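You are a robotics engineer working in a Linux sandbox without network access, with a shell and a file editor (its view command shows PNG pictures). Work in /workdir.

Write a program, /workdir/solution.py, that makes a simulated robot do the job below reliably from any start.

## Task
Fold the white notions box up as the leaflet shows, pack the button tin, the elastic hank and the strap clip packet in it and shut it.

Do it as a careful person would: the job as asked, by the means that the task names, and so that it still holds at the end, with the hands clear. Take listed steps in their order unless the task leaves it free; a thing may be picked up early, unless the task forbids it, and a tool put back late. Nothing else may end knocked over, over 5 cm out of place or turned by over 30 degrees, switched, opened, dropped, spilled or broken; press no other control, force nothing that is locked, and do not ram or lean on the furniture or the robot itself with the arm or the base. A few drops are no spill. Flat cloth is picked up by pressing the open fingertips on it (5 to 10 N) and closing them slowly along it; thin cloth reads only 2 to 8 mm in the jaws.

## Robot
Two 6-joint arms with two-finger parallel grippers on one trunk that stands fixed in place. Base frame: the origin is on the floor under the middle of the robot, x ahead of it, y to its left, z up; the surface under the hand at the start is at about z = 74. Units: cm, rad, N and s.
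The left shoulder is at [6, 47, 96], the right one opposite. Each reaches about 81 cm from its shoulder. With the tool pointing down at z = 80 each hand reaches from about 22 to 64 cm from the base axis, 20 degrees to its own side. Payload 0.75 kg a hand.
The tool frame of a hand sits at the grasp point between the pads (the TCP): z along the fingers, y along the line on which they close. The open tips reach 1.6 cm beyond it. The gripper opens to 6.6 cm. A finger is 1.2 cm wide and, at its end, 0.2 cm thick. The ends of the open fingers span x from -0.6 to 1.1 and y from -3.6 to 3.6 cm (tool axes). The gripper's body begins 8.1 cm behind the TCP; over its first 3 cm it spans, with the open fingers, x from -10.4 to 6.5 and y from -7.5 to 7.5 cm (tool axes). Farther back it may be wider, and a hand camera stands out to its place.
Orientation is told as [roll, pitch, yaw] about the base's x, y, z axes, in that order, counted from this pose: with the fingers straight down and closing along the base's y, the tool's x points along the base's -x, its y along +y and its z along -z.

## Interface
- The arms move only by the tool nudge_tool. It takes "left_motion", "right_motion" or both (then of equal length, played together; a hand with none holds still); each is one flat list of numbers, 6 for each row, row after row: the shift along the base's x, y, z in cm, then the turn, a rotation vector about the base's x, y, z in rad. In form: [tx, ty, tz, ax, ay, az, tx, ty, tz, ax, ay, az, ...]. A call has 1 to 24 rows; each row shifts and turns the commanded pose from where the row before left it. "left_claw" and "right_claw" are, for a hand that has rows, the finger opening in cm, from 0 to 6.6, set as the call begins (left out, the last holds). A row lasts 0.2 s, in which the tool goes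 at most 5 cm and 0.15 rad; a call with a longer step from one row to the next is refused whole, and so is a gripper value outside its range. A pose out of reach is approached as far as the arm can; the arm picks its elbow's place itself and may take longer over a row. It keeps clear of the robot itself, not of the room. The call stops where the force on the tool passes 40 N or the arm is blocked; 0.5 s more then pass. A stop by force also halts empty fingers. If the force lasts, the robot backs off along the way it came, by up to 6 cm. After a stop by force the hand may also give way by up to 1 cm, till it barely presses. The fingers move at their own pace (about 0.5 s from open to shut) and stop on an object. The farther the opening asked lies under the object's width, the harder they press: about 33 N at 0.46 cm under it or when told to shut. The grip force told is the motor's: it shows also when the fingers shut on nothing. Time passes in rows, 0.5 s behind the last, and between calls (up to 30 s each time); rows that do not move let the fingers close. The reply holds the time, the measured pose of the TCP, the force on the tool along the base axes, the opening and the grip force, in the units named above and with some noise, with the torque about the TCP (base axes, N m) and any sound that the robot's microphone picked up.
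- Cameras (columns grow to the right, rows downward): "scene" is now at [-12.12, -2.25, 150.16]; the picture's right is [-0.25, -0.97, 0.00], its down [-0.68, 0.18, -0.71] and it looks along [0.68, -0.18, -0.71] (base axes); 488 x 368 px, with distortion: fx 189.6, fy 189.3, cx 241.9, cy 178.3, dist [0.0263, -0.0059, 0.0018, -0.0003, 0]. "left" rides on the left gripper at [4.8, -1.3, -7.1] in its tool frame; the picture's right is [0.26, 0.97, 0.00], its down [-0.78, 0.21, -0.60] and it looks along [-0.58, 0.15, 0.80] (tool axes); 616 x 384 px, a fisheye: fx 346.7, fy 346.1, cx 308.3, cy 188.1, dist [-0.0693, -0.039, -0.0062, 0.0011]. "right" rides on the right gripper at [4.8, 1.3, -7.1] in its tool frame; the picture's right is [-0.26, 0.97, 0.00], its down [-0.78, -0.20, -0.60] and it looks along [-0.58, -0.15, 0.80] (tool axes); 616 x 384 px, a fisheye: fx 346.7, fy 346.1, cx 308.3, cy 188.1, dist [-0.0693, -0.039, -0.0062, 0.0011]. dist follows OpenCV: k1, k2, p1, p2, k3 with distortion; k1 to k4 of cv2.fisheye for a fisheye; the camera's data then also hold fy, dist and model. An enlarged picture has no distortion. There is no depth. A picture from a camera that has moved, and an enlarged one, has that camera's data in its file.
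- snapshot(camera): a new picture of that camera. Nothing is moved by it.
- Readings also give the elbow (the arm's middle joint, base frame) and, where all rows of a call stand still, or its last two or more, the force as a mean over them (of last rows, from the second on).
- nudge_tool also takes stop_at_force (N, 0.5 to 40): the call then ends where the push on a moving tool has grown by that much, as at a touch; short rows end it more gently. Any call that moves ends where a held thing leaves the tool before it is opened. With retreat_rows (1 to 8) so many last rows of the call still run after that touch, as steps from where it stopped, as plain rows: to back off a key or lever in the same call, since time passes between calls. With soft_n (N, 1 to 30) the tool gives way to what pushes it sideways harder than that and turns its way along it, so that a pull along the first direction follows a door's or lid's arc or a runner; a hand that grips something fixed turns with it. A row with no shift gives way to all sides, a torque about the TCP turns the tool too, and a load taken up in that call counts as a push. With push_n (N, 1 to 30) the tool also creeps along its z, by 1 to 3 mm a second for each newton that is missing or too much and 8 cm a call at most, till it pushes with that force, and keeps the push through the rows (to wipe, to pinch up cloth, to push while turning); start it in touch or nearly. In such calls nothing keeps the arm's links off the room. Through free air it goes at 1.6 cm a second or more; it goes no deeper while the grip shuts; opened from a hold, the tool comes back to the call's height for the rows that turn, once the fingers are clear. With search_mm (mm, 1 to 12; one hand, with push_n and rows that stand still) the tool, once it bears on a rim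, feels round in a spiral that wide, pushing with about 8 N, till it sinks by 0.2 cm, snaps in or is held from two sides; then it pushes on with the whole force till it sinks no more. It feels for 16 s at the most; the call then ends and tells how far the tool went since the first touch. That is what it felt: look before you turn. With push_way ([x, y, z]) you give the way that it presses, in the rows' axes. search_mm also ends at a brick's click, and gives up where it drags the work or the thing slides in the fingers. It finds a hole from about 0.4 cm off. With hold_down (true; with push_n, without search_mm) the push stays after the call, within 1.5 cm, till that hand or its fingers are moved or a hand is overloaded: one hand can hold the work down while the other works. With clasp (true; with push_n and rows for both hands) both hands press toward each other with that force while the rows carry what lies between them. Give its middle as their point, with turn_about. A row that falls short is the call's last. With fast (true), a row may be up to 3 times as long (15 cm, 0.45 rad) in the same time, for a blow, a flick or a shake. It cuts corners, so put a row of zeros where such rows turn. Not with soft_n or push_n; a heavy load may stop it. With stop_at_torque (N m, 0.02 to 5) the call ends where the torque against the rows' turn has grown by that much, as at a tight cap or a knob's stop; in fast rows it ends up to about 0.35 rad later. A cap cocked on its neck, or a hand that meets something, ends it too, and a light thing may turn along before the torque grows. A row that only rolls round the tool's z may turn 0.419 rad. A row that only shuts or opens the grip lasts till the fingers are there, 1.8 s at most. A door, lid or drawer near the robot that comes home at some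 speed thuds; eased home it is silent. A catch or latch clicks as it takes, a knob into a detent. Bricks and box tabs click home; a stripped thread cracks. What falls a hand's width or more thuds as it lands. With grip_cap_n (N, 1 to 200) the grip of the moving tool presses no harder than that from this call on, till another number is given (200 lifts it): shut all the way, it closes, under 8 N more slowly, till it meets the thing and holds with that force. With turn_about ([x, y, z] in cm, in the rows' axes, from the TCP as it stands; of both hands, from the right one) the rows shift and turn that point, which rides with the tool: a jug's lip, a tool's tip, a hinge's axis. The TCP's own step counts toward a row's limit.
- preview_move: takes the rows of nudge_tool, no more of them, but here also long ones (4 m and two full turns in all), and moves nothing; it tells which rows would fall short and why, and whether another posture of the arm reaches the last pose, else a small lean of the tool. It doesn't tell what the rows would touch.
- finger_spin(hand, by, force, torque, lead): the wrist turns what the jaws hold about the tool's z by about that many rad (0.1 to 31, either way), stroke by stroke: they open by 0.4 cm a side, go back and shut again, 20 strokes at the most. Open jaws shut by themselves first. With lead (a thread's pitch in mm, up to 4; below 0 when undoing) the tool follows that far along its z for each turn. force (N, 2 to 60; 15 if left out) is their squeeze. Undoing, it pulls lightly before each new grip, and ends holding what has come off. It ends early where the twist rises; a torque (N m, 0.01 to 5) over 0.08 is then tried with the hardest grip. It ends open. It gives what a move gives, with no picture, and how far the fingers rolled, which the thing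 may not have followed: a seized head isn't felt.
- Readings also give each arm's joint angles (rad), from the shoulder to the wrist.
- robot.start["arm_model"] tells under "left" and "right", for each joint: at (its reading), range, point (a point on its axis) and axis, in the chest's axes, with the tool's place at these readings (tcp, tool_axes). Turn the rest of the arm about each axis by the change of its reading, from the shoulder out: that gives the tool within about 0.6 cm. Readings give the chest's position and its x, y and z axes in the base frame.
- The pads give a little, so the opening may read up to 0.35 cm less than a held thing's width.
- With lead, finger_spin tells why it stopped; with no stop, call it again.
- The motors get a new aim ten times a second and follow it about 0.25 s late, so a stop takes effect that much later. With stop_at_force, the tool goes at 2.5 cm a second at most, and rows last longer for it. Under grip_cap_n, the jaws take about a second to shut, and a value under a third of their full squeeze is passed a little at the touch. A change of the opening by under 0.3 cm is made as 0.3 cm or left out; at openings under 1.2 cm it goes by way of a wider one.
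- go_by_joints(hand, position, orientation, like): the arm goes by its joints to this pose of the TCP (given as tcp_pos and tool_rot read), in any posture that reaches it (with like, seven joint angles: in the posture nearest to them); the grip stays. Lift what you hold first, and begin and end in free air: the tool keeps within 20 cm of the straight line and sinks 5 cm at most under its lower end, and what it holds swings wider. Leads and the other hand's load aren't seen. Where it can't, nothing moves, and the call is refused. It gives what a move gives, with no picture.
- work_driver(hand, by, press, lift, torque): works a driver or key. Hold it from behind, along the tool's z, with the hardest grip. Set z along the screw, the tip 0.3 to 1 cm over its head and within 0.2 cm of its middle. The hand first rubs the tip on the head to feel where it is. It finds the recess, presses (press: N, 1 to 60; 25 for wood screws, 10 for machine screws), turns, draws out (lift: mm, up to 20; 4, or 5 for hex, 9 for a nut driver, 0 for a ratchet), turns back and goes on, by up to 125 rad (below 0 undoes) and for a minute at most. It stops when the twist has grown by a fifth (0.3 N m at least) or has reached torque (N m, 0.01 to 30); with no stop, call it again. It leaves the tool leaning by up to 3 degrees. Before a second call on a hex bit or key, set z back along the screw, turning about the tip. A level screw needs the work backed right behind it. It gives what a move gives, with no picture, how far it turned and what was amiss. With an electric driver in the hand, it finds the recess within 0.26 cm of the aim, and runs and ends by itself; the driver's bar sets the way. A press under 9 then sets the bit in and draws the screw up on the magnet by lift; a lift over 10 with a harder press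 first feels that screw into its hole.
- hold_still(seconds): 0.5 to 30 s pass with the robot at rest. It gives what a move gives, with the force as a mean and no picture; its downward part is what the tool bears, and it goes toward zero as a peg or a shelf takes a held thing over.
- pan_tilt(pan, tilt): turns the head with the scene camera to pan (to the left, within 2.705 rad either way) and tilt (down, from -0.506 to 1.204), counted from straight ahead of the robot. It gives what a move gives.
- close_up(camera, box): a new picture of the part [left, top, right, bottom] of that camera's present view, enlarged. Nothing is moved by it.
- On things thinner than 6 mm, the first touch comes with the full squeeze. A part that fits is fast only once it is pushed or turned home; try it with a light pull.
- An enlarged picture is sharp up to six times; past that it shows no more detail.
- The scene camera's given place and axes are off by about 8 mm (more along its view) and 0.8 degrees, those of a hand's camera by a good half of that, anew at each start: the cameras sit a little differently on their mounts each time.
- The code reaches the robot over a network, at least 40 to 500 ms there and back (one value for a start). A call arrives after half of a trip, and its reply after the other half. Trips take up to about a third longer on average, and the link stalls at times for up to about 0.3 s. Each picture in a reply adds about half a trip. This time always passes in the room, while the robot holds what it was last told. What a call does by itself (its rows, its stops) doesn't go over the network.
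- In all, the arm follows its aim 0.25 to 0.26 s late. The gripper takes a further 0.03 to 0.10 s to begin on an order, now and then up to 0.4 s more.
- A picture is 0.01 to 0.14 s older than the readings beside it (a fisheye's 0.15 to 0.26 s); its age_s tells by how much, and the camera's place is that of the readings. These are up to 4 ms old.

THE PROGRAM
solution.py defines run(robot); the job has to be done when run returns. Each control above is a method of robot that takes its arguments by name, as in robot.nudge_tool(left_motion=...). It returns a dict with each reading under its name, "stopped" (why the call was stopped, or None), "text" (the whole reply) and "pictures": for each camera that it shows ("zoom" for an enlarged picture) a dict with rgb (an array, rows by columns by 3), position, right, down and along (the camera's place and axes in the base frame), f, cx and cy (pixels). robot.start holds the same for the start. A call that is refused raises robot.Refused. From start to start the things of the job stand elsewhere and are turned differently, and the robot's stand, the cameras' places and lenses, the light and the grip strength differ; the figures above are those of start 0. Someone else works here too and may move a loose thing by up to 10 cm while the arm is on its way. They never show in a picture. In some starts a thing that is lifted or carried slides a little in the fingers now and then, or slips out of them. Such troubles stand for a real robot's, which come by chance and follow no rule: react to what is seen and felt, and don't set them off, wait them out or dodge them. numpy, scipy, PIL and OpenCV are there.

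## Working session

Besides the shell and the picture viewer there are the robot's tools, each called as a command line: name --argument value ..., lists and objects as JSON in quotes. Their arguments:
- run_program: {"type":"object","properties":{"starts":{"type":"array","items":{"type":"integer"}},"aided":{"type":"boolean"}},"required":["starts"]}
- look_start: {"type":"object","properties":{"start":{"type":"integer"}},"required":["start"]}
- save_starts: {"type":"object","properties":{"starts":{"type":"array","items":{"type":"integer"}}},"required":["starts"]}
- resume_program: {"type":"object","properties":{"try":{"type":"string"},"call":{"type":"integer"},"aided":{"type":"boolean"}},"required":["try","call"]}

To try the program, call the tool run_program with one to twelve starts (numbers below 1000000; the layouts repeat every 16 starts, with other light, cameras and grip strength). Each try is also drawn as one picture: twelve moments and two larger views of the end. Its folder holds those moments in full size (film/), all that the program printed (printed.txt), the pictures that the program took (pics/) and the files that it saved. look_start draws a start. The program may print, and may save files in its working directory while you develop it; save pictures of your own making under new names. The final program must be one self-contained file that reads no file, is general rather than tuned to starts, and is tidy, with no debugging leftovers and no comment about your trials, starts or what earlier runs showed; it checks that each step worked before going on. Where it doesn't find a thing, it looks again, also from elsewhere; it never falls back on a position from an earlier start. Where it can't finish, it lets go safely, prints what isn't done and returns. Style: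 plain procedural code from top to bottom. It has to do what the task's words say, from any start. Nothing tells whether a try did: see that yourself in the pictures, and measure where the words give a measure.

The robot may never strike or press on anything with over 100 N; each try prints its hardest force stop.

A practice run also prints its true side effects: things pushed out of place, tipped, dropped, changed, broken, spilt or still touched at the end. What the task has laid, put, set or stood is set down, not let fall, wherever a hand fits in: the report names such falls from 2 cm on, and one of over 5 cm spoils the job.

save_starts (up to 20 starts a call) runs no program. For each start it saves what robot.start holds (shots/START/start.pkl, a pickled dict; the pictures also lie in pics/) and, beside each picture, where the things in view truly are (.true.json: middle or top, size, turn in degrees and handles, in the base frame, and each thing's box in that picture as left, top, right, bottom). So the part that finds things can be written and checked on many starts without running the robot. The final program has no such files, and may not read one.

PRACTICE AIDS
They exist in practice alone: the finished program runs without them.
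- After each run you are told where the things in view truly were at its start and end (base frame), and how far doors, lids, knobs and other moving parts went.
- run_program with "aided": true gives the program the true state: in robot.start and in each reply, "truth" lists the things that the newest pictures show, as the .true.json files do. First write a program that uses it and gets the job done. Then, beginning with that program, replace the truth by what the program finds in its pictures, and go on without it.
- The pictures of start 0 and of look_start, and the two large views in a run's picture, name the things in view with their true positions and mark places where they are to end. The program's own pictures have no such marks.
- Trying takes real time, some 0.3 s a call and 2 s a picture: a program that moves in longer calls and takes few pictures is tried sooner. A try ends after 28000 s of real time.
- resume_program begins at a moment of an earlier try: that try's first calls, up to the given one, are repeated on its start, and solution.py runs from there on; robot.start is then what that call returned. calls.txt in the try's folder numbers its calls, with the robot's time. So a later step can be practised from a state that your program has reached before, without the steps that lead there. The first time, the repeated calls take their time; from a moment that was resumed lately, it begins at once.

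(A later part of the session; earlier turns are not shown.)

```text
truly, at the end (base frame, cm): white notions box middle [37.9, 4.7, 74.1], turned 178.0 degrees; button tin middle [35.1, 7.7, 75.3], turned -75.0 degrees; white notions box inside top [37.9, 4.6, 74.3], turned 178.0 degrees; elastic hank middle [41.5, 6.0, 75.2], turned -93.0 degrees; strap clip packet middle [35.3, 1.2, 75.3], turned -1.0 degrees; white notions box wall top middle [38.2, 13.1, 78.4], turned to 95.0 degrees (shut 90.0, open 0.0); white notions box front wall middle [38.2, 13.4, 76.3], turned to 89.3 degrees (shut 90.0, open 0.0); white notions box inner wall middle [38.1, 12.7, 76.3], turned to 84.1 degrees (shut 90.0, open 0.0); white notions box lid flap middle [38.1, 12.2, 76.4], turned to 85.5 degrees (shut 90.0, open 0.0); white notions box right side middle [29.7, 5.0, 76.3], turned to 89.8 degrees (shut 90.0, open 0.0); white notions box right lid wing middle [30.2, 4.5, 76.6], turned to 90.0 degrees (shut 90.0, open 0.0); white notions box lid middle [37.8, 4.0, 78.3], turned to 94.0 degrees (shut 90.0, open 0.0); white notions box right back ear middle [31.9, -3.4, 76.3], turned to 89.3 degrees (shut 90.0, open 0.0); white notions box back wall middle [37.6, -4.0, 76.3], turned to 87.2 degrees (shut 90.0, open 0.0); white notions box left back ear middle [43.3, -3.8, 76.3], turned to 89.3 degrees (shut 90.0, open 0.0); white notions box left lid wing middle [45.3, 4.0, 76.6], turned to 97.2 degrees (shut 90.0, open 0.0)
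truly, parts that move: white notions box lid turns from 90 (shut) to 0 (open) degrees: 0 at the start, -0.3 to 94 on the way, 94 at the end; white notions box back wall turns from 90 (shut) to 0 (open) degrees: -0 at the start, -0.3 to 90.6 on the way, 87.2 at the end; white notions box right front ear turns from 90 (shut) to 0 (open) degrees: -0 at the start, -28.4 to 143.9 on the way, 89.5 at the end; white notions box right lid wing turns from 90 (shut) to 0 (open) degrees: 0 at the start, 0 to 162.4 on the way, 90 at the end; white notions box right back ear turns from 90 (shut) to 0 (open) degrees: 0 at the start, -28.3 to 145.3 on the way, 89.3 at the end; white notions box left lid wing turns from 90 (shut) to 0 (open) degrees: 0 at the start, 0 to 163 on the way, 97.2 at the end; white notions box left back ear turns from 90 (shut) to 0 (open) degrees: 0 at the start, -30 to 147.1 on the way, 89.3 at the end; white notions box inner wall turns from 90 (shut) to 0 (open) degrees: 0 at the start, 0 to 110.3 on the way, 84.1 at the end

start 118: the program ran to its end; ended at 974 s after 494 calls; force stops 0; side effects: none; picture: runs/107_start118/film.png
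truly, at the start (base frame, cm): white notions box middle [40.2, 2.2, 74.1], turned 156.0 degrees; button tin middle [32.4, 25.9, 75.0], turned -103.0 degrees; white notions box inside top [40.1, 2.1, 74.3], turned 156.0 degrees; elastic hank middle [46.3, 29.1, 74.9], turned -68.0 degrees; strap clip packet middle [41.5, -39.6, 75.0], turned -101.0 degrees; white notions box back wall middle [35.8, -7.7, 74.1], turned to -0.0 degrees (shut 90.0, open 0.0); white notions box lid middle [31.6, -17.1, 74.1], turned to 0.0 degrees (shut 90.0, open 0.0); white notions box right front ear middle [35.2, 16.5, 74.1], turned to -0.0 degrees (shut 90.0, open 0.0); white notions box right back ear middle [26.4, -3.5, 74.1], turned to 0.0 degrees (shut 90.0, open 0.0); white notions box right lid wing middle [23.0, -13.6, 74.1], turned to 0.0 degrees (shut 90.0, open 0.0); white notions box left back ear middle [45.2, -11.8, 74.1], turned to 0.0 degrees (shut 90.0, open 0.0); white notions box left lid wing middle [40.1, -21.2, 74.1], turned to 0.0 degrees (shut 90.0, open 0.0); white notions box inner wall middle [46.6, 16.6, 74.1], turned to 0.0 degrees (shut 90.0, open 0.0); white notions box wall top middle [45.6, 14.4, 74.1], turned to -0.0 degrees (shut 90.0, open 0.0); white notions box front wall middle [44.6, 12.1, 74.1], turned to -0.0 degrees (shut 90.0, open 0.0); white notions box right side middle [30.8, 6.4, 74.1], turned to 0.0 degrees (shut 90.0, open 0.0)
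truly, at the end (base frame, cm): white notions box middle [38.6, 5.2, 74.1], turned 177.0 degrees; button tin middle [35.7, 8.2, 75.3], turned -118.0 degrees; white notions box inside top [38.6, 5.0, 74.3], turned 177.0 degrees; elastic hank middle [42.1, 6.3, 75.2], turned -94.0 degrees; strap clip packet middle [35.6, 1.8, 75.3], turned 176.0 degrees; white notions box wall top middle [39.1, 13.6, 78.4], turned to 95.0 degrees (shut 90.0, open 0.0); white notions box front wall middle [39.1, 13.9, 76.3], turned to 89.3 degrees (shut 90.0, open 0.0); white notions box inner wall middle [39.0, 13.2, 76.3], turned to 84.1 degrees (shut 90.0, open 0.0); white notions box lid flap middle [39.0, 12.7, 76.6], turned to 86.2 degrees (shut 90.0, open 0.0); white notions box right side middle [30.4, 5.7, 76.3], turned to 89.8 degrees (shut 90.0, open 0.0); white notions box right lid wing middle [30.9, 5.2, 76.7], turned to 89.6 degrees (shut 90.0, open 0.0); white notions box lid middle [38.5, 4.5, 78.4], turned to 93.3 degrees (shut 90.0, open 0.0); white notions box right back ear middle [32.4, -2.8, 76.3], turned to 89.3 degrees (shut 90.0, open 0.0); white notions box back wall middle [38.1, -3.5, 76.3], turned to 87.1 degrees (shut 90.0, open 0.0); white notions box left lid wing middle [46.1, 4.3, 76.7], turned to 95.2 degrees (shut 90.0, open 0.0); white notions box left back ear middle [43.8, -3.5, 76.3], turned to 89.3 degrees (shut 90.0, open 0.0)
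truly, parts that move: white notions box back wall turns from 90 (shut) to 0 (open) degrees: -0 at the start, -0.3 to 90.6 on the way, 87.1 at the end; white notions box lid turns from 90 (shut) to 0 (open) degrees: 0 at the start, -0.4 to 93.3 on the way, 93.3 at the end; white notions box right front ear turns from 90 (shut) to 0 (open) degrees: -0 at the start, -26.2 to 142.2 on the way, 89.5 at the end; white notions box right back ear turns from 90 (shut) to 0 (open) degrees: 0 at the start, -26.2 to 144 on the way, 89.3 at the end; white notions box right lid wing turns from 90 (shut) to 0 (open) degrees: 0 at the start, 0 to 160.7 on the way, 89.6 at the end; white notions box left back ear turns from 90 (shut) to 0 (open) degrees: 0 at the start, -28.7 to 148.1 on the way, 89.3 at the end; white notions box left lid wing turns from 90 (shut) to 0 (open) degrees: 0 at the start, 0 to 159.9 on the way, 95.2 at the end; white notions box inner wall turns from 90 (shut) to 0 (open) degrees: 0 at the start, -0.1 to 108 on the way, 84.1 at the end

start 119: the program ran to its end; ended at 961 s after 487 calls; force stops 1, the hardest at 40 N; side effects: none; picture: runs/107_start119/film.png
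truly, at the start (base frame, cm): white notions box middle [45.2, 8.4, 74.1], turned -164.0 degrees; button tin middle [36.8, 32.0, 75.0], turned -92.0 degrees; white notions box inside top [45.3, 8.2, 74.3], turned -164.0 degrees; elastic hank middle [53.2, 30.4, 74.9], turned -95.0 degrees; strap clip packet middle [47.1, -38.6, 75.0], turned -80.0 degrees; white notions box right back ear middle [38.2, -4.7, 74.1], turned to 0.0 degrees (shut 90.0, open 0.0); white notions box right side middle [35.3, 5.6, 74.1], turned to 0.0 degrees (shut 90.0, open 0.0); white notions box right lid wing middle [42.0, -14.8, 74.1], turned to 0.0 degrees (shut 90.0, open 0.0); white notions box back wall middle [48.2, -2.0, 74.1], turned to -0.0 degrees (shut 90.0, open 0.0); white notions box inner wall middle [41.0, 23.6, 74.1], turned to 0.0 degrees (shut 90.0, open 0.0); white notions box wall top middle [41.7, 21.2, 74.1], turned to -0.0 degrees (shut 90.0, open 0.0); white notions box lid middle [50.9, -12.0, 74.1], turned to 0.0 degrees (shut 90.0, open 0.0); white notions box left front ear middle [52.2, 21.8, 74.1], turned to -0.0 degrees (shut 90.0, open 0.0); white notions box front wall middle [42.3, 18.8, 74.1], turned to -0.0 degrees (shut 90.0, open 0.0); white notions box right front ear middle [32.4, 16.2, 74.1], turned to -0.0 degrees (shut 90.0, open 0.0); white notions box left back ear middle [58.1, 0.8, 74.1], turned to 0.0 degrees (shut 90.0, open 0.0)
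truly, at the end (base frame, cm): white notions box middle [37.7, 4.6, 74.1], turned -179.0 degrees; button tin middle [34.4, 7.6, 75.3], turned -114.0 degrees; white notions box inside top [37.7, 4.4, 74.3], turned -179.0 degrees; elastic hank middle [41.1, 6.1, 75.2], turned -90.0 degrees; strap clip packet middle [35.1, 0.8, 75.3], turned 1.0 degrees; white notions box wall top middle [37.6, 12.9, 78.4], turned to 95.0 degrees (shut 90.0, open 0.0); white notions box front wall middle [37.6, 13.3, 76.3], turned to 89.3 degrees (shut 90.0, open 0.0); white notions box inner wall middle [37.6, 12.5, 76.3], turned to 84.1 degrees (shut 90.0, open 0.0); white notions box lid flap middle [37.6, 12.1, 76.7], turned to 86.3 degrees (shut 90.0, open 0.0); white notions box right side middle [29.5, 4.5, 76.3], turned to 89.8 degrees (shut 90.0, open 0.0); white notions box right lid wing middle [30.0, 4.0, 76.8], turned to 90.0 degrees (shut 90.0, open 0.0); white notions box lid middle [37.7, 3.9, 78.4], turned to 93.2 degrees (shut 90.0, open 0.0); white notions box right back ear middle [32.1, -3.9, 76.3], turned to 89.3 degrees (shut 90.0, open 0.0); white notions box back wall middle [37.8, -4.2, 76.3], turned to 87.1 degrees (shut 90.0, open 0.0); white notions box left back ear middle [43.5, -3.7, 76.3], turned to 89.3 degrees (shut 90.0, open 0.0); white notions box left lid wing middle [45.3, 4.2, 76.8], turned to 92.8 degrees (shut 90.0, open 0.0)
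truly, parts that move: white notions box right back ear turns from 90 (shut) to 0 (open) degrees: 0 at the start, -27.9 to 142.3 on the way, 89.3 at the end; white notions box right side turns from 90 (shut) to 0 (open) degrees: 0 at the start, -0.8 to 146.5 on the way, 89.8 at the end; white notions box right lid wing turns from 90 (shut) to 0 (open) degrees: 0 at the start, 0 to 160.3 on the way, 90 at the end; white notions box back wall turns from 90 (shut) to 0 (open) degrees: -0 at the start, -0.3 to 90.6 on the way, 87.1 at the end; white notions box inner wall turns from 90 (shut) to 0 (open) degrees: 0 at the start, 0 to 110.2 on the way, 84.1 at the end; white notions box wall top turns from 90 (shut) to 0 (open) degrees: -0 at the start, -0 to 97.6 on the way, 95 at the end; white notions box lid turns from 90 (shut) to 0 (open) degrees: 0 at the start, -0.3 to 93.2 on the way, 93.2 at the end; white notions box left front ear turns from 90 (shut) to 0 (open) degrees: -0 at the start, -31.2 to 146.5 on the way, 89.5 at the end

start 120: the program ran to its end; ended at 1230 s after 549 calls; force stops 1, the hardest at 40 N; side effects: none; picture: runs/107_start120/film.png
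truly, at the start (base frame, cm): white notions box middle [42.9, -2.4, 74.1], turned 178.0 degrees; button tin middle [33.9, 27.8, 75.0], turned -95.0 degrees; white notions box inside top [42.9, -2.5, 74.3], turned 178.0 degrees; elastic hank middle [48.0, 32.0, 74.9], turned -64.0 degrees; strap clip packet middle [39.6, -43.8, 75.0], turned -92.0 degrees; white notions box right front ear middle [33.0, 9.1, 74.1], turned to -0.0 degrees (shut 90.0, open 0.0); white notions box right side middle [32.6, -2.0, 74.1], turned to 0.0 degrees (shut 90.0, open 0.0); white notions box right back ear middle [32.2, -12.7, 74.1], turned to 0.0 degrees (shut 90.0, open 0.0); white notions box inner wall middle [43.5, 13.4, 74.1], turned to 0.0 degrees (shut 90.0, open 0.0); white notions box wall top middle [43.4, 10.9, 74.1], turned to -0.0 degrees (shut 90.0, open 0.0); white notions box front wall middle [43.3, 8.5, 74.1], turned to -0.0 degrees (shut 90.0, open 0.0); white notions box back wall middle [42.4, -13.2, 74.1], turned to -0.0 degrees (shut 90.0, open 0.0); white notions box right lid wing middle [32.7, -23.4, 74.1], turned to 0.0 degrees (shut 90.0, open 0.0); white notions box left front ear middle [53.6, 8.3, 74.1], turned to -0.0 degrees (shut 90.0, open 0.0); white notions box lid middle [42.0, -23.5, 74.1], turned to 0.0 degrees (shut 90.0, open 0.0); white notions box left side middle [53.2, -2.8, 74.1], turned to 0.0 degrees (shut 90.0, open 0.0)
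truly, at the end (base frame, cm): white notions box middle [39.3, 4.4, 74.1], turned 178.0 degrees; button tin middle [36.3, 7.6, 75.3], turned -54.0 degrees; white notions box inside top [39.3, 4.2, 74.3], turned 178.0 degrees; elastic hank middle [42.8, 5.8, 75.2], turned -92.0 degrees; strap clip packet middle [36.2, 0.9, 75.3], turned 179.0 degrees; white notions box wall top middle [39.5, 12.7, 78.4], turned to 94.9 degrees (shut 90.0, open 0.0); white notions box front wall middle [39.5, 13.0, 76.3], turned to 89.3 degrees (shut 90.0, open 0.0); white notions box inner wall middle [39.5, 12.3, 76.3], turned to 84.1 degrees (shut 90.0, open 0.0); white notions box lid flap middle [39.5, 11.9, 76.4], turned to 85.6 degrees (shut 90.0, open 0.0); white notions box right side middle [31.1, 4.6, 76.3], turned to 89.8 degrees (shut 90.0, open 0.0); white notions box right lid wing middle [31.6, 4.1, 76.6], turned to 90.5 degrees (shut 90.0, open 0.0); white notions box lid middle [39.3, 3.7, 78.3], turned to 93.9 degrees (shut 90.0, open 0.0); white notions box right back ear middle [33.3, -3.8, 76.3], turned to 89.3 degrees (shut 90.0, open 0.0); white notions box back wall middle [39.1, -4.4, 76.3], turned to 87.2 degrees (shut 90.0, open 0.0); white notions box left back ear middle [44.8, -4.1, 76.3], turned to 89.3 degrees (shut 90.0, open 0.0); white notions box left lid wing middle [46.8, 3.7, 76.6], turned to 94.8 degrees (shut 90.0, open 0.0)
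truly, parts that move: white notions box right front ear turns from 90 (shut) to 0 (open) degrees: -0 at the start, -23.4 to 144.5 on the way, 89.5 at the end; white notions box right side turns from 90 (shut) to 0 (open) degrees: 0 at the start, 0 to 144.4 on the way, 89.8 at the end; white notions box right back ear turns from 90 (shut) to 0 (open) degrees: 0 at the start, -23.4 to 144 on the way, 89.3 at the end; white notions box inner wall turns from 90 (shut) to 0 (open) degrees: 0 at the start, -0.1 to 110.6 on the way, 84.1 at the end; white notions box wall top turns from 90 (shut) to 0 (open) degrees: -0 at the start, -0 to 97.7 on the way, 94.9 at the end; white notions box front wall turns from 90 (shut) to 0 (open) degrees: -0 at the start, -0.1 to 90.7 on the way, 89.3 at the end; white notions box back wall turns from 90 (shut) to 0 (open) degrees: -0 at the start, -0.2 to 90.6 on the way, 87.2 at the end; white notions box right lid wing turns from 90 (shut) to 0 (open) degrees: 0 at the start, 0 to 172 on the way, 90.5 at the end

start 121: the program ran to its end; ended at 1120 s after 541 calls; force stops 1, the hardest at 40 N; side effects: none; picture: runs/107_start121/film.png
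truly, at the start (base frame, cm): white notions box middle [46.0, 0.3, 74.1], turned -175.0 degrees; button tin middle [37.5, 26.2, 75.0], turned -77.0 degrees; white notions box inside top [46.0, 0.1, 74.3], turned -175.0 degrees; elastic hank middle [50.0, 26.6, 74.9], turned -110.0 degrees; strap clip packet middle [49.2, -43.3, 75.0], turned -127.0 degrees; white notions box right back ear middle [36.7, -11.3, 74.1], turned to 0.0 degrees (shut 90.0, open 0.0); white notions box right front ear middle [34.8, 10.4, 74.1], turned to -0.0 degrees (shut 90.0, open 0.0); white notions box right lid wing middle [38.6, -21.9, 74.1], turned to 0.0 degrees (shut 90.0, open 0.0); white notions box wall top middle [44.8, 13.5, 74.1], turned to -0.0 degrees (shut 90.0, open 0.0); white notions box inner wall middle [44.6, 16.0, 74.1], turned to 0.0 degrees (shut 90.0, open 0.0); white notions box right side middle [35.7, -0.6, 74.1], turned to 0.0 degrees (shut 90.0, open 0.0); white notions box front wall middle [45.1, 11.1, 74.1], turned to -0.0 degrees (shut 90.0, open 0.0); white notions box back wall middle [47.0, -10.5, 74.1], turned to -0.0 degrees (shut 90.0, open 0.0); white notions box lid middle [47.9, -20.8, 74.1], turned to 0.0 degrees (shut 90.0, open 0.0); white notions box lid flap middle [48.7, -30.6, 74.1], turned to 0.0 degrees (shut 90.0, open 0.0); white notions box left front ear middle [55.3, 12.2, 74.1], turned to -0.0 degrees (shut 90.0, open 0.0)
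truly, at the end (base frame, cm): white notions box middle [38.3, 4.7, 74.1], turned 178.0 degrees; button tin middle [35.7, 8.0, 75.3], turned -100.0 degrees; white notions box inside top [38.3, 4.5, 74.3], turned 178.0 degrees; elastic hank middle [41.9, 6.3, 75.2], turned -95.0 degrees; white notions box wall top middle [38.7, 13.1, 78.4], turned to 94.9 degrees (shut 90.0, open 0.0); white notions box front wall middle [38.7, 13.4, 76.3], turned to 89.3 degrees (shut 90.0, open 0.0); white notions box inner wall middle [38.7, 12.7, 76.3], turned to 84.1 degrees (shut 90.0, open 0.0); white notions box lid flap middle [38.7, 12.2, 76.5], turned to 85.8 degrees (shut 90.0, open 0.0); white notions box left front ear middle [44.1, 12.8, 76.3], turned to 89.5 degrees (shut 90.0, open 0.0); white notions box right side middle [30.2, 5.1, 76.3], turned to 89.8 degrees (shut 90.0, open 0.0); white notions box right lid wing middle [30.6, 4.6, 76.7], turned to 89.7 degrees (shut 90.0, open 0.0); white notions box right back ear middle [32.3, -3.4, 76.3], turned to 89.3 degrees (shut 90.0, open 0.0); white notions box back wall middle [38.0, -4.0, 76.3], turned to 87.2 degrees (shut 90.0, open 0.0); white notions box lid middle [38.3, 4.0, 78.3], turned to 93.7 degrees (shut 90.0, open 0.0); white notions box left back ear middle [43.7, -3.9, 76.3], turned to 89.3 degrees (shut 90.0, open 0.0); white notions box left lid wing middle [45.6, 3.9, 76.7], turned to 103.1 degrees (shut 90.0, open 0.0)
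truly, parts that move: white notions box right back ear turns from 90 (shut) to 0 (open) degrees: 0 at the start, -26.8 to 145.2 on the way, 89.3 at the end; white notions box right front ear turns from 90 (shut) to 0 (open) degrees: -0 at the start, -26.9 to 143.5 on the way, 89.5 at the end; white notions box right lid wing turns from 90 (shut) to 0 (open) degrees: 0 at the start, 0 to 160 on the way, 89.7 at the end; white notions box wall top turns from 90 (shut) to 0 (open) degrees: -0 at the start, -0 to 97.8 on the way, 94.9 at the end; white notions box inner wall turns from 90 (shut) to 0 (open) degrees: 0 at the start, 0 to 108.5 on the way, 84.1 at the end; white notions box right side turns from 90 (shut) to 0 (open) degrees: 0 at the start, -0.7 to 145.6 on the way, 89.8 at the end; white notions box front wall turns from 90 (shut) to 0 (open) degrees: -0 at the start, -0.2 to 90.8 on the way, 89.3 at the end; white notions box back wall turns from 90 (shut) to 0 (open) degrees: -0 at the start, -0.3 to 90.6 on the way, 87.2 at the end

start 122: the program ran to its end; ended at 930 s after 500 calls; force stops 0; side effects: none; picture: runs/107_start122/film.png
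truly, at the start (base frame, cm): white notions box middle [40.4, 8.4, 74.1], turned 180.0 degrees; button tin middle [33.7, 36.0, 75.0], turned -88.0 degrees; white notions box inside top [40.4, 8.3, 74.3], turned 180.0 degrees; elastic hank middle [44.0, 38.2, 74.9], turned -96.0 degrees; strap clip packet middle [42.7, -33.1, 75.0], turned -77.0 degrees; white notions box right back ear middle [30.1, -2.3, 74.1], turned to 0.0 degrees (shut 90.0, open 0.0); white notions box right lid wing middle [31.0, -13.0, 74.1], turned to 0.0 degrees (shut 90.0, open 0.0); white notions box back wall middle [40.4, -2.4, 74.1], turned to -0.0 degrees (shut 90.0, open 0.0); white notions box lid middle [40.4, -12.7, 74.1], turned to 0.0 degrees (shut 90.0, open 0.0); white notions box right side middle [30.1, 8.5, 74.1], turned to 0.0 degrees (shut 90.0, open 0.0); white notions box left lid wing middle [49.7, -13.0, 74.1], turned to 0.0 degrees (shut 90.0, open 0.0); white notions box left back ear middle [50.7, -2.3, 74.1], turned to 0.0 degrees (shut 90.0, open 0.0); white notions box lid flap middle [40.4, -22.5, 74.1], turned to 0.0 degrees (shut 90.0, open 0.0); white notions box inner wall middle [40.4, 24.2, 74.1], turned to 0.0 degrees (shut 90.0, open 0.0); white notions box wall top middle [40.4, 21.8, 74.1], turned to -0.0 degrees (shut 90.0, open 0.0); white notions box left side middle [50.7, 8.4, 74.1], turned to 0.0 degrees (shut 90.0, open 0.0)
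truly, at the end (base frame, cm): white notions box middle [38.2, 4.8, 74.1], turned 178.0 degrees; button tin middle [35.6, 7.7, 75.3], turned -98.0 degrees; white notions box inside top [38.2, 4.6, 74.3], turned 178.0 degrees; elastic hank middle [41.7, 5.7, 75.2], turned -94.0 degrees; strap clip packet middle [35.9, 0.8, 75.3], turned -1.0 degrees; white notions box wall top middle [38.5, 13.1, 78.4], turned to 95.0 degrees (shut 90.0, open 0.0); white notions box front wall middle [38.5, 13.4, 76.3], turned to 89.3 degrees (shut 90.0, open 0.0); white notions box lid flap middle [38.4, 12.3, 76.7], turned to 86.5 degrees (shut 90.0, open 0.0); white notions box inner wall middle [38.5, 12.7, 76.3], turned to 84.0 degrees (shut 90.0, open 0.0); white notions box right side middle [30.1, 5.0, 76.3], turned to 89.8 degrees (shut 90.0, open 0.0); white notions box right lid wing middle [30.5, 4.6, 76.8], turned to 89.4 degrees (shut 90.0, open 0.0); white notions box lid middle [38.2, 4.0, 78.5], turned to 92.9 degrees (shut 90.0, open 0.0); white notions box right back ear middle [32.2, -3.4, 76.3], turned to 89.3 degrees (shut 90.0, open 0.0); white notions box back wall middle [37.9, -4.0, 76.3], turned to 87.1 degrees (shut 90.0, open 0.0); white notions box left back ear middle [43.7, -3.8, 76.3], turned to 89.3 degrees (shut 90.0, open 0.0); white notions box left lid wing middle [45.8, 4.1, 76.8], turned to 94.6 degrees (shut 90.0, open 0.0)
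truly, parts that move: white notions box right back ear turns from 90 (shut) to 0 (open) degrees: 0 at the start, -24 to 144.5 on the way, 89.3 at the end; white notions box right lid wing turns from 90 (shut) to 0 (open) degrees: 0 at the start, 0 to 157.3 on the way, 89.4 at the end; white notions box back wall turns from 90 (shut) to 0 (open) degrees: -0 at the start, -0.3 to 90.6 on the way, 87.1 at the end; white notions box lid turns from 90 (shut) to 0 (open) degrees: 0 at the start, -0.4 to 92.9 on the way, 92.9 at the end; white notions box right side turns from 90 (shut) to 0 (open) degrees: 0 at the start, 0 to 144.6 on the way, 89.8 at the end; white notions box left lid wing turns from 90 (shut) to 0 (open) degrees: 0 at the start, 0 to 159 on the way, 94.6 at the end; white notions box left back ear turns from 90 (shut) to 0 (open) degrees: 0 at the start, -28.3 to 149.3 on the way, 89.3 at the end; white notions box lid flap turns from 90 (shut) to 0 (open) degrees: 0 at the start, 0 to 129.4 on the way, 86.5 at the end

start 123: the program ran to its end; ended at 1010 s after 516 calls; force stops 0; side effects: none; picture: runs/107_start123/film.png
truly, at the start (base frame, cm): white notions box middle [40.3, 7.7, 74.1], turned -180.0 degrees; button tin middle [30.0, 34.6, 75.0], turned -123.0 degrees; white notions box inside top [40.3, 7.6, 74.3], turned -180.0 degrees; elastic hank middle [44.0, 36.7, 74.9], turned -72.0 degrees; strap clip packet middle [37.7, -32.6, 75.0], turned -78.0 degrees; white notions box right back ear middle [30.1, -3.1, 74.1], turned to 0.0 degrees (shut 90.0, open 0.0); white notions box right lid wing middle [31.1, -13.7, 74.1], turned to 0.0 degrees (shut 90.0, open 0.0); white notions box right side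 middle [30.0, 7.7, 74.1], turned to 0.0 degrees (shut 90.0, open 0.0); white notions box back wall middle [40.4, -3.1, 74.1], turned to -0.0 degrees (shut 90.0, open 0.0); white notions box lid middle [40.5, -13.4, 74.1], turned to 0.0 degrees (shut 90.0, open 0.0); white notions box inner wall middle [40.3, 23.5, 74.1], turned to 0.0 degrees (shut 90.0, open 0.0); white notions box wall top middle [40.3, 21.1, 74.1], turned to -0.0 degrees (shut 90.0, open 0.0); white notions box front wall middle [40.3, 18.6, 74.1], turned to -0.0 degrees (shut 90.0, open 0.0); white notions box left back ear middle [50.7, -3.0, 74.1], turned to 0.0 degrees (shut 90.0, open 0.0); white notions box right front ear middle [30.0, 18.7, 74.1], turned to -0.0 degrees (shut 90.0, open 0.0); white notions box lid flap middle [40.5, -23.2, 74.1], turned to 0.0 degrees (shut 90.0, open 0.0)
truly, at the end (base frame, cm): white notions box middle [39.2, 5.5, 74.1], turned -175.0 degrees; button tin middle [35.8, 8.4, 75.3], turned -78.0 degrees; white notions box inside top [39.2, 5.3, 74.3], turned -175.0 degrees; elastic hank middle [42.7, 7.3, 75.2], turned -86.0 degrees; strap clip packet middle [37.2, 1.8, 75.3], turned 5.0 degrees; white notions box wall top middle [38.5, 13.8, 78.4], turned to 95.0 degrees (shut 90.0, open 0.0); white notions box front wall middle [38.4, 14.1, 76.3], turned to 89.3 degrees (shut 90.0, open 0.0); white notions box inner wall middle [38.5, 13.4, 76.3], turned to 84.1 degrees (shut 90.0, open 0.0); white notions box lid flap middle [38.5, 13.0, 76.7], turned to 86.6 degrees (shut 90.0, open 0.0); white notions box right side middle [31.0, 4.8, 76.3], turned to 89.8 degrees (shut 90.0, open 0.0); white notions box right lid wing middle [31.5, 4.4, 76.8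], turned to 89.3 degrees (shut 90.0, open 0.0); white notions box lid middle [39.2, 4.8, 78.4], turned to 92.8 degrees (shut 90.0, open 0.0); white notions box right back ear middle [34.1, -3.3, 76.3], turned to 89.3 degrees (shut 90.0, open 0.0); white notions box back wall middle [39.9, -3.2, 76.3], turned to 87.2 degrees (shut 90.0, open 0.0); white notions box left lid wing middle [46.7, 5.7, 76.8], turned to 95.8 degrees (shut 90.0, open 0.0); white notions box left side middle [47.3, 6.2, 76.3], turned to 89.8 degrees (shut 90.0, open 0.0)
truly, parts that move: white notions box right back ear turns from 90 (shut) to 0 (open) degrees: 0 at the start, -28.9 to 143.4 on the way, 89.3 at the end; white notions box right lid wing turns from 90 (shut) to 0 (open) degrees: 0 at the start, 0 to 161.9 on the way, 89.3 at the end; white notions box right side turns from 90 (shut) to 0 (open) degrees: 0 at the start, 0 to 146.8 on the way, 89.8 at the end; white notions box back wall turns from 90 (shut) to 0 (open) degrees: -0 at the start, -0.2 to 90.6 on the way, 87.2 at the end; white notions box lid turns from 90 (shut) to 0 (open) degrees: 0 at the start, -0.5 to 92.8 on the way, 92.8 at the end; white notions box inner wall turns from 90 (shut) to 0 (open) degrees: 0 at the start, 0 to 111 on the way, 84.1 at the end; white notions box wall top turns from 90 (shut) to 0 (open) degrees: -0 at the start, -0 to 97.6 on the way, 95 at the end; white notions box front wall turns from 90 (shut) to 0 (open) degrees: -0 at the start, -0.1 to 90.9 on the way, 89.3 at the end
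```

```bash
cd /workdir && cp solution.py tmp/final_107.py && cat > dev/endviews.py <<'EOF'
import sys,glob,re,cv2,numpy as np
run=sys.argv[1]
tiles=[]
def blue(f):
    im=cv2.imread(f).astype(float)+8
    return (np.log(im[...,0]/im[...,2])>0.6).sum()
for d in sorted(glob.glob(f'/workdir/runs/{run}_start*'),key=lambda s:int(s.split('start')[-1])):
    z=sorted(glob.glob(d+'/pics/*_zoom.png'),key=lambda s:int(s.split('/')[-1].split('_')[0]))
    before=[f for f in z if blue(f)>300][-1]
    pair=[]
    for f in (before,z[-1]):
        im=cv2.imread(f); h,w=im.shape[:2]
        im=im[int(h*.2):int(h*.85),int(w*.15):int(w*.85)]
        im=cv2.resize(im,(320,223),interpolation=cv2.INTER_AREA)
        cv2.putText(im,d.split('start')[-1]+' '+f.split('/')[-1][:-9],(3,14),0,0.5,(0,255,255),1)
        pair.append(im)
    tiles.append(np.hstack(pair))
while len(tiles)%2: tiles.append(np.zeros_like(tiles[0]))
cv2.imwrite('/workdir/tmp/endviews.png',np.vstack([np.hstack(tiles[i:i+2]) for i in range(0,len(tiles),2)]))
EOF
python3 dev/endviews.py 107; for d in runs/107_*; do echo "$d printed: $(cat $d/printed.txt | tr '\n' '|') kinds: $(awk '{$1=$2=$3="";print}' $d/calls.txt | sort | uniq -c | tr -s ' \n' ' ')"; done; cmp solution.py runs/107_start112/solution.py && echo same
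```

```text
runs/107_start112 printed:  kinds:  22 close_up 16 hold_still 392 nudge_tool 1 pan_tilt 68 snapshot 
runs/107_start113 printed:  kinds:  24 close_up 15 hold_still 407 nudge_tool 1 pan_tilt 71 snapshot 
runs/107_start114 printed:  kinds:  21 close_up 15 hold_still 398 nudge_tool 1 pan_tilt 62 snapshot 
runs/107_start115 printed:  kinds:  21 close_up 15 hold_still 395 nudge_tool 1 pan_tilt 65 snapshot 
runs/107_start116 printed:  kinds:  24 close_up 15 hold_still 407 nudge_tool 1 pan_tilt 70 snapshot 
runs/107_start117 printed:  kinds:  22 close_up 15 hold_still 396 nudge_tool 1 pan_tilt 64 snapshot 
runs/107_start118 printed:  kinds:  21 close_up 15 hold_still 392 nudge_tool 1 pan_tilt 65 snapshot 
runs/107_start119 printed:  kinds:  22 close_up 15 hold_still 386 nudge_tool 1 pan_tilt 63 snapshot 
runs/107_start120 printed:  kinds:  26 close_up 17 hold_still 430 nudge_tool 1 pan_tilt 75 snapshot 
runs/107_start121 printed:  kinds:  20 close_up 16 hold_still 435 nudge_tool 1 pan_tilt 69 snapshot 
runs/107_start122 printed:  kinds:  18 close_up 15 hold_still 402 nudge_tool 1 pan_tilt 64 snapshot 
runs/107_start123 printed:  kinds:  21 close_up 17 hold_still 408 nudge_tool 1 pan_tilt 69 snapshot 
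same
```

View /workdir/tmp/endviews.png

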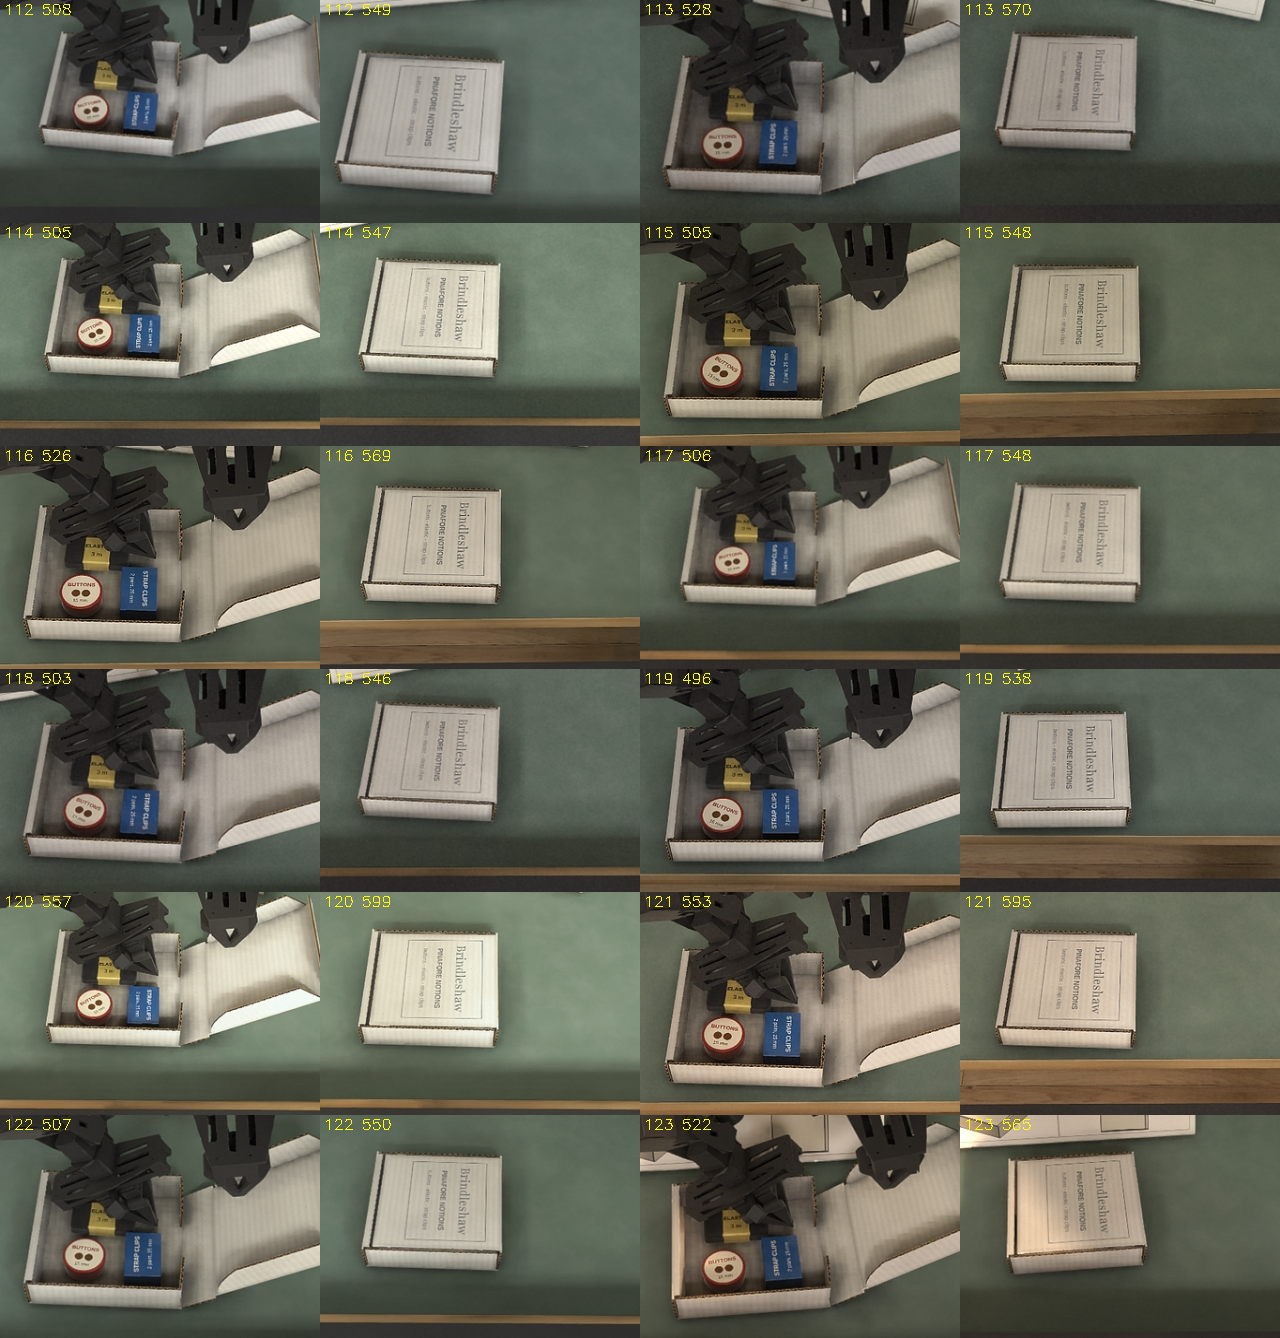

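```bash
cd /workdir && cmp solution.py tmp/final_107.py && echo "identical to the tested build" && python3 -m py_compile solution.py && echo compiles && wc -l solution.py && grep -nE "open\(|pickle|np\.load|imread|imwrite|\.save\(|truth" solution.py | head
```

```text
identical to the tested build
compiles
1872 solution.py
```

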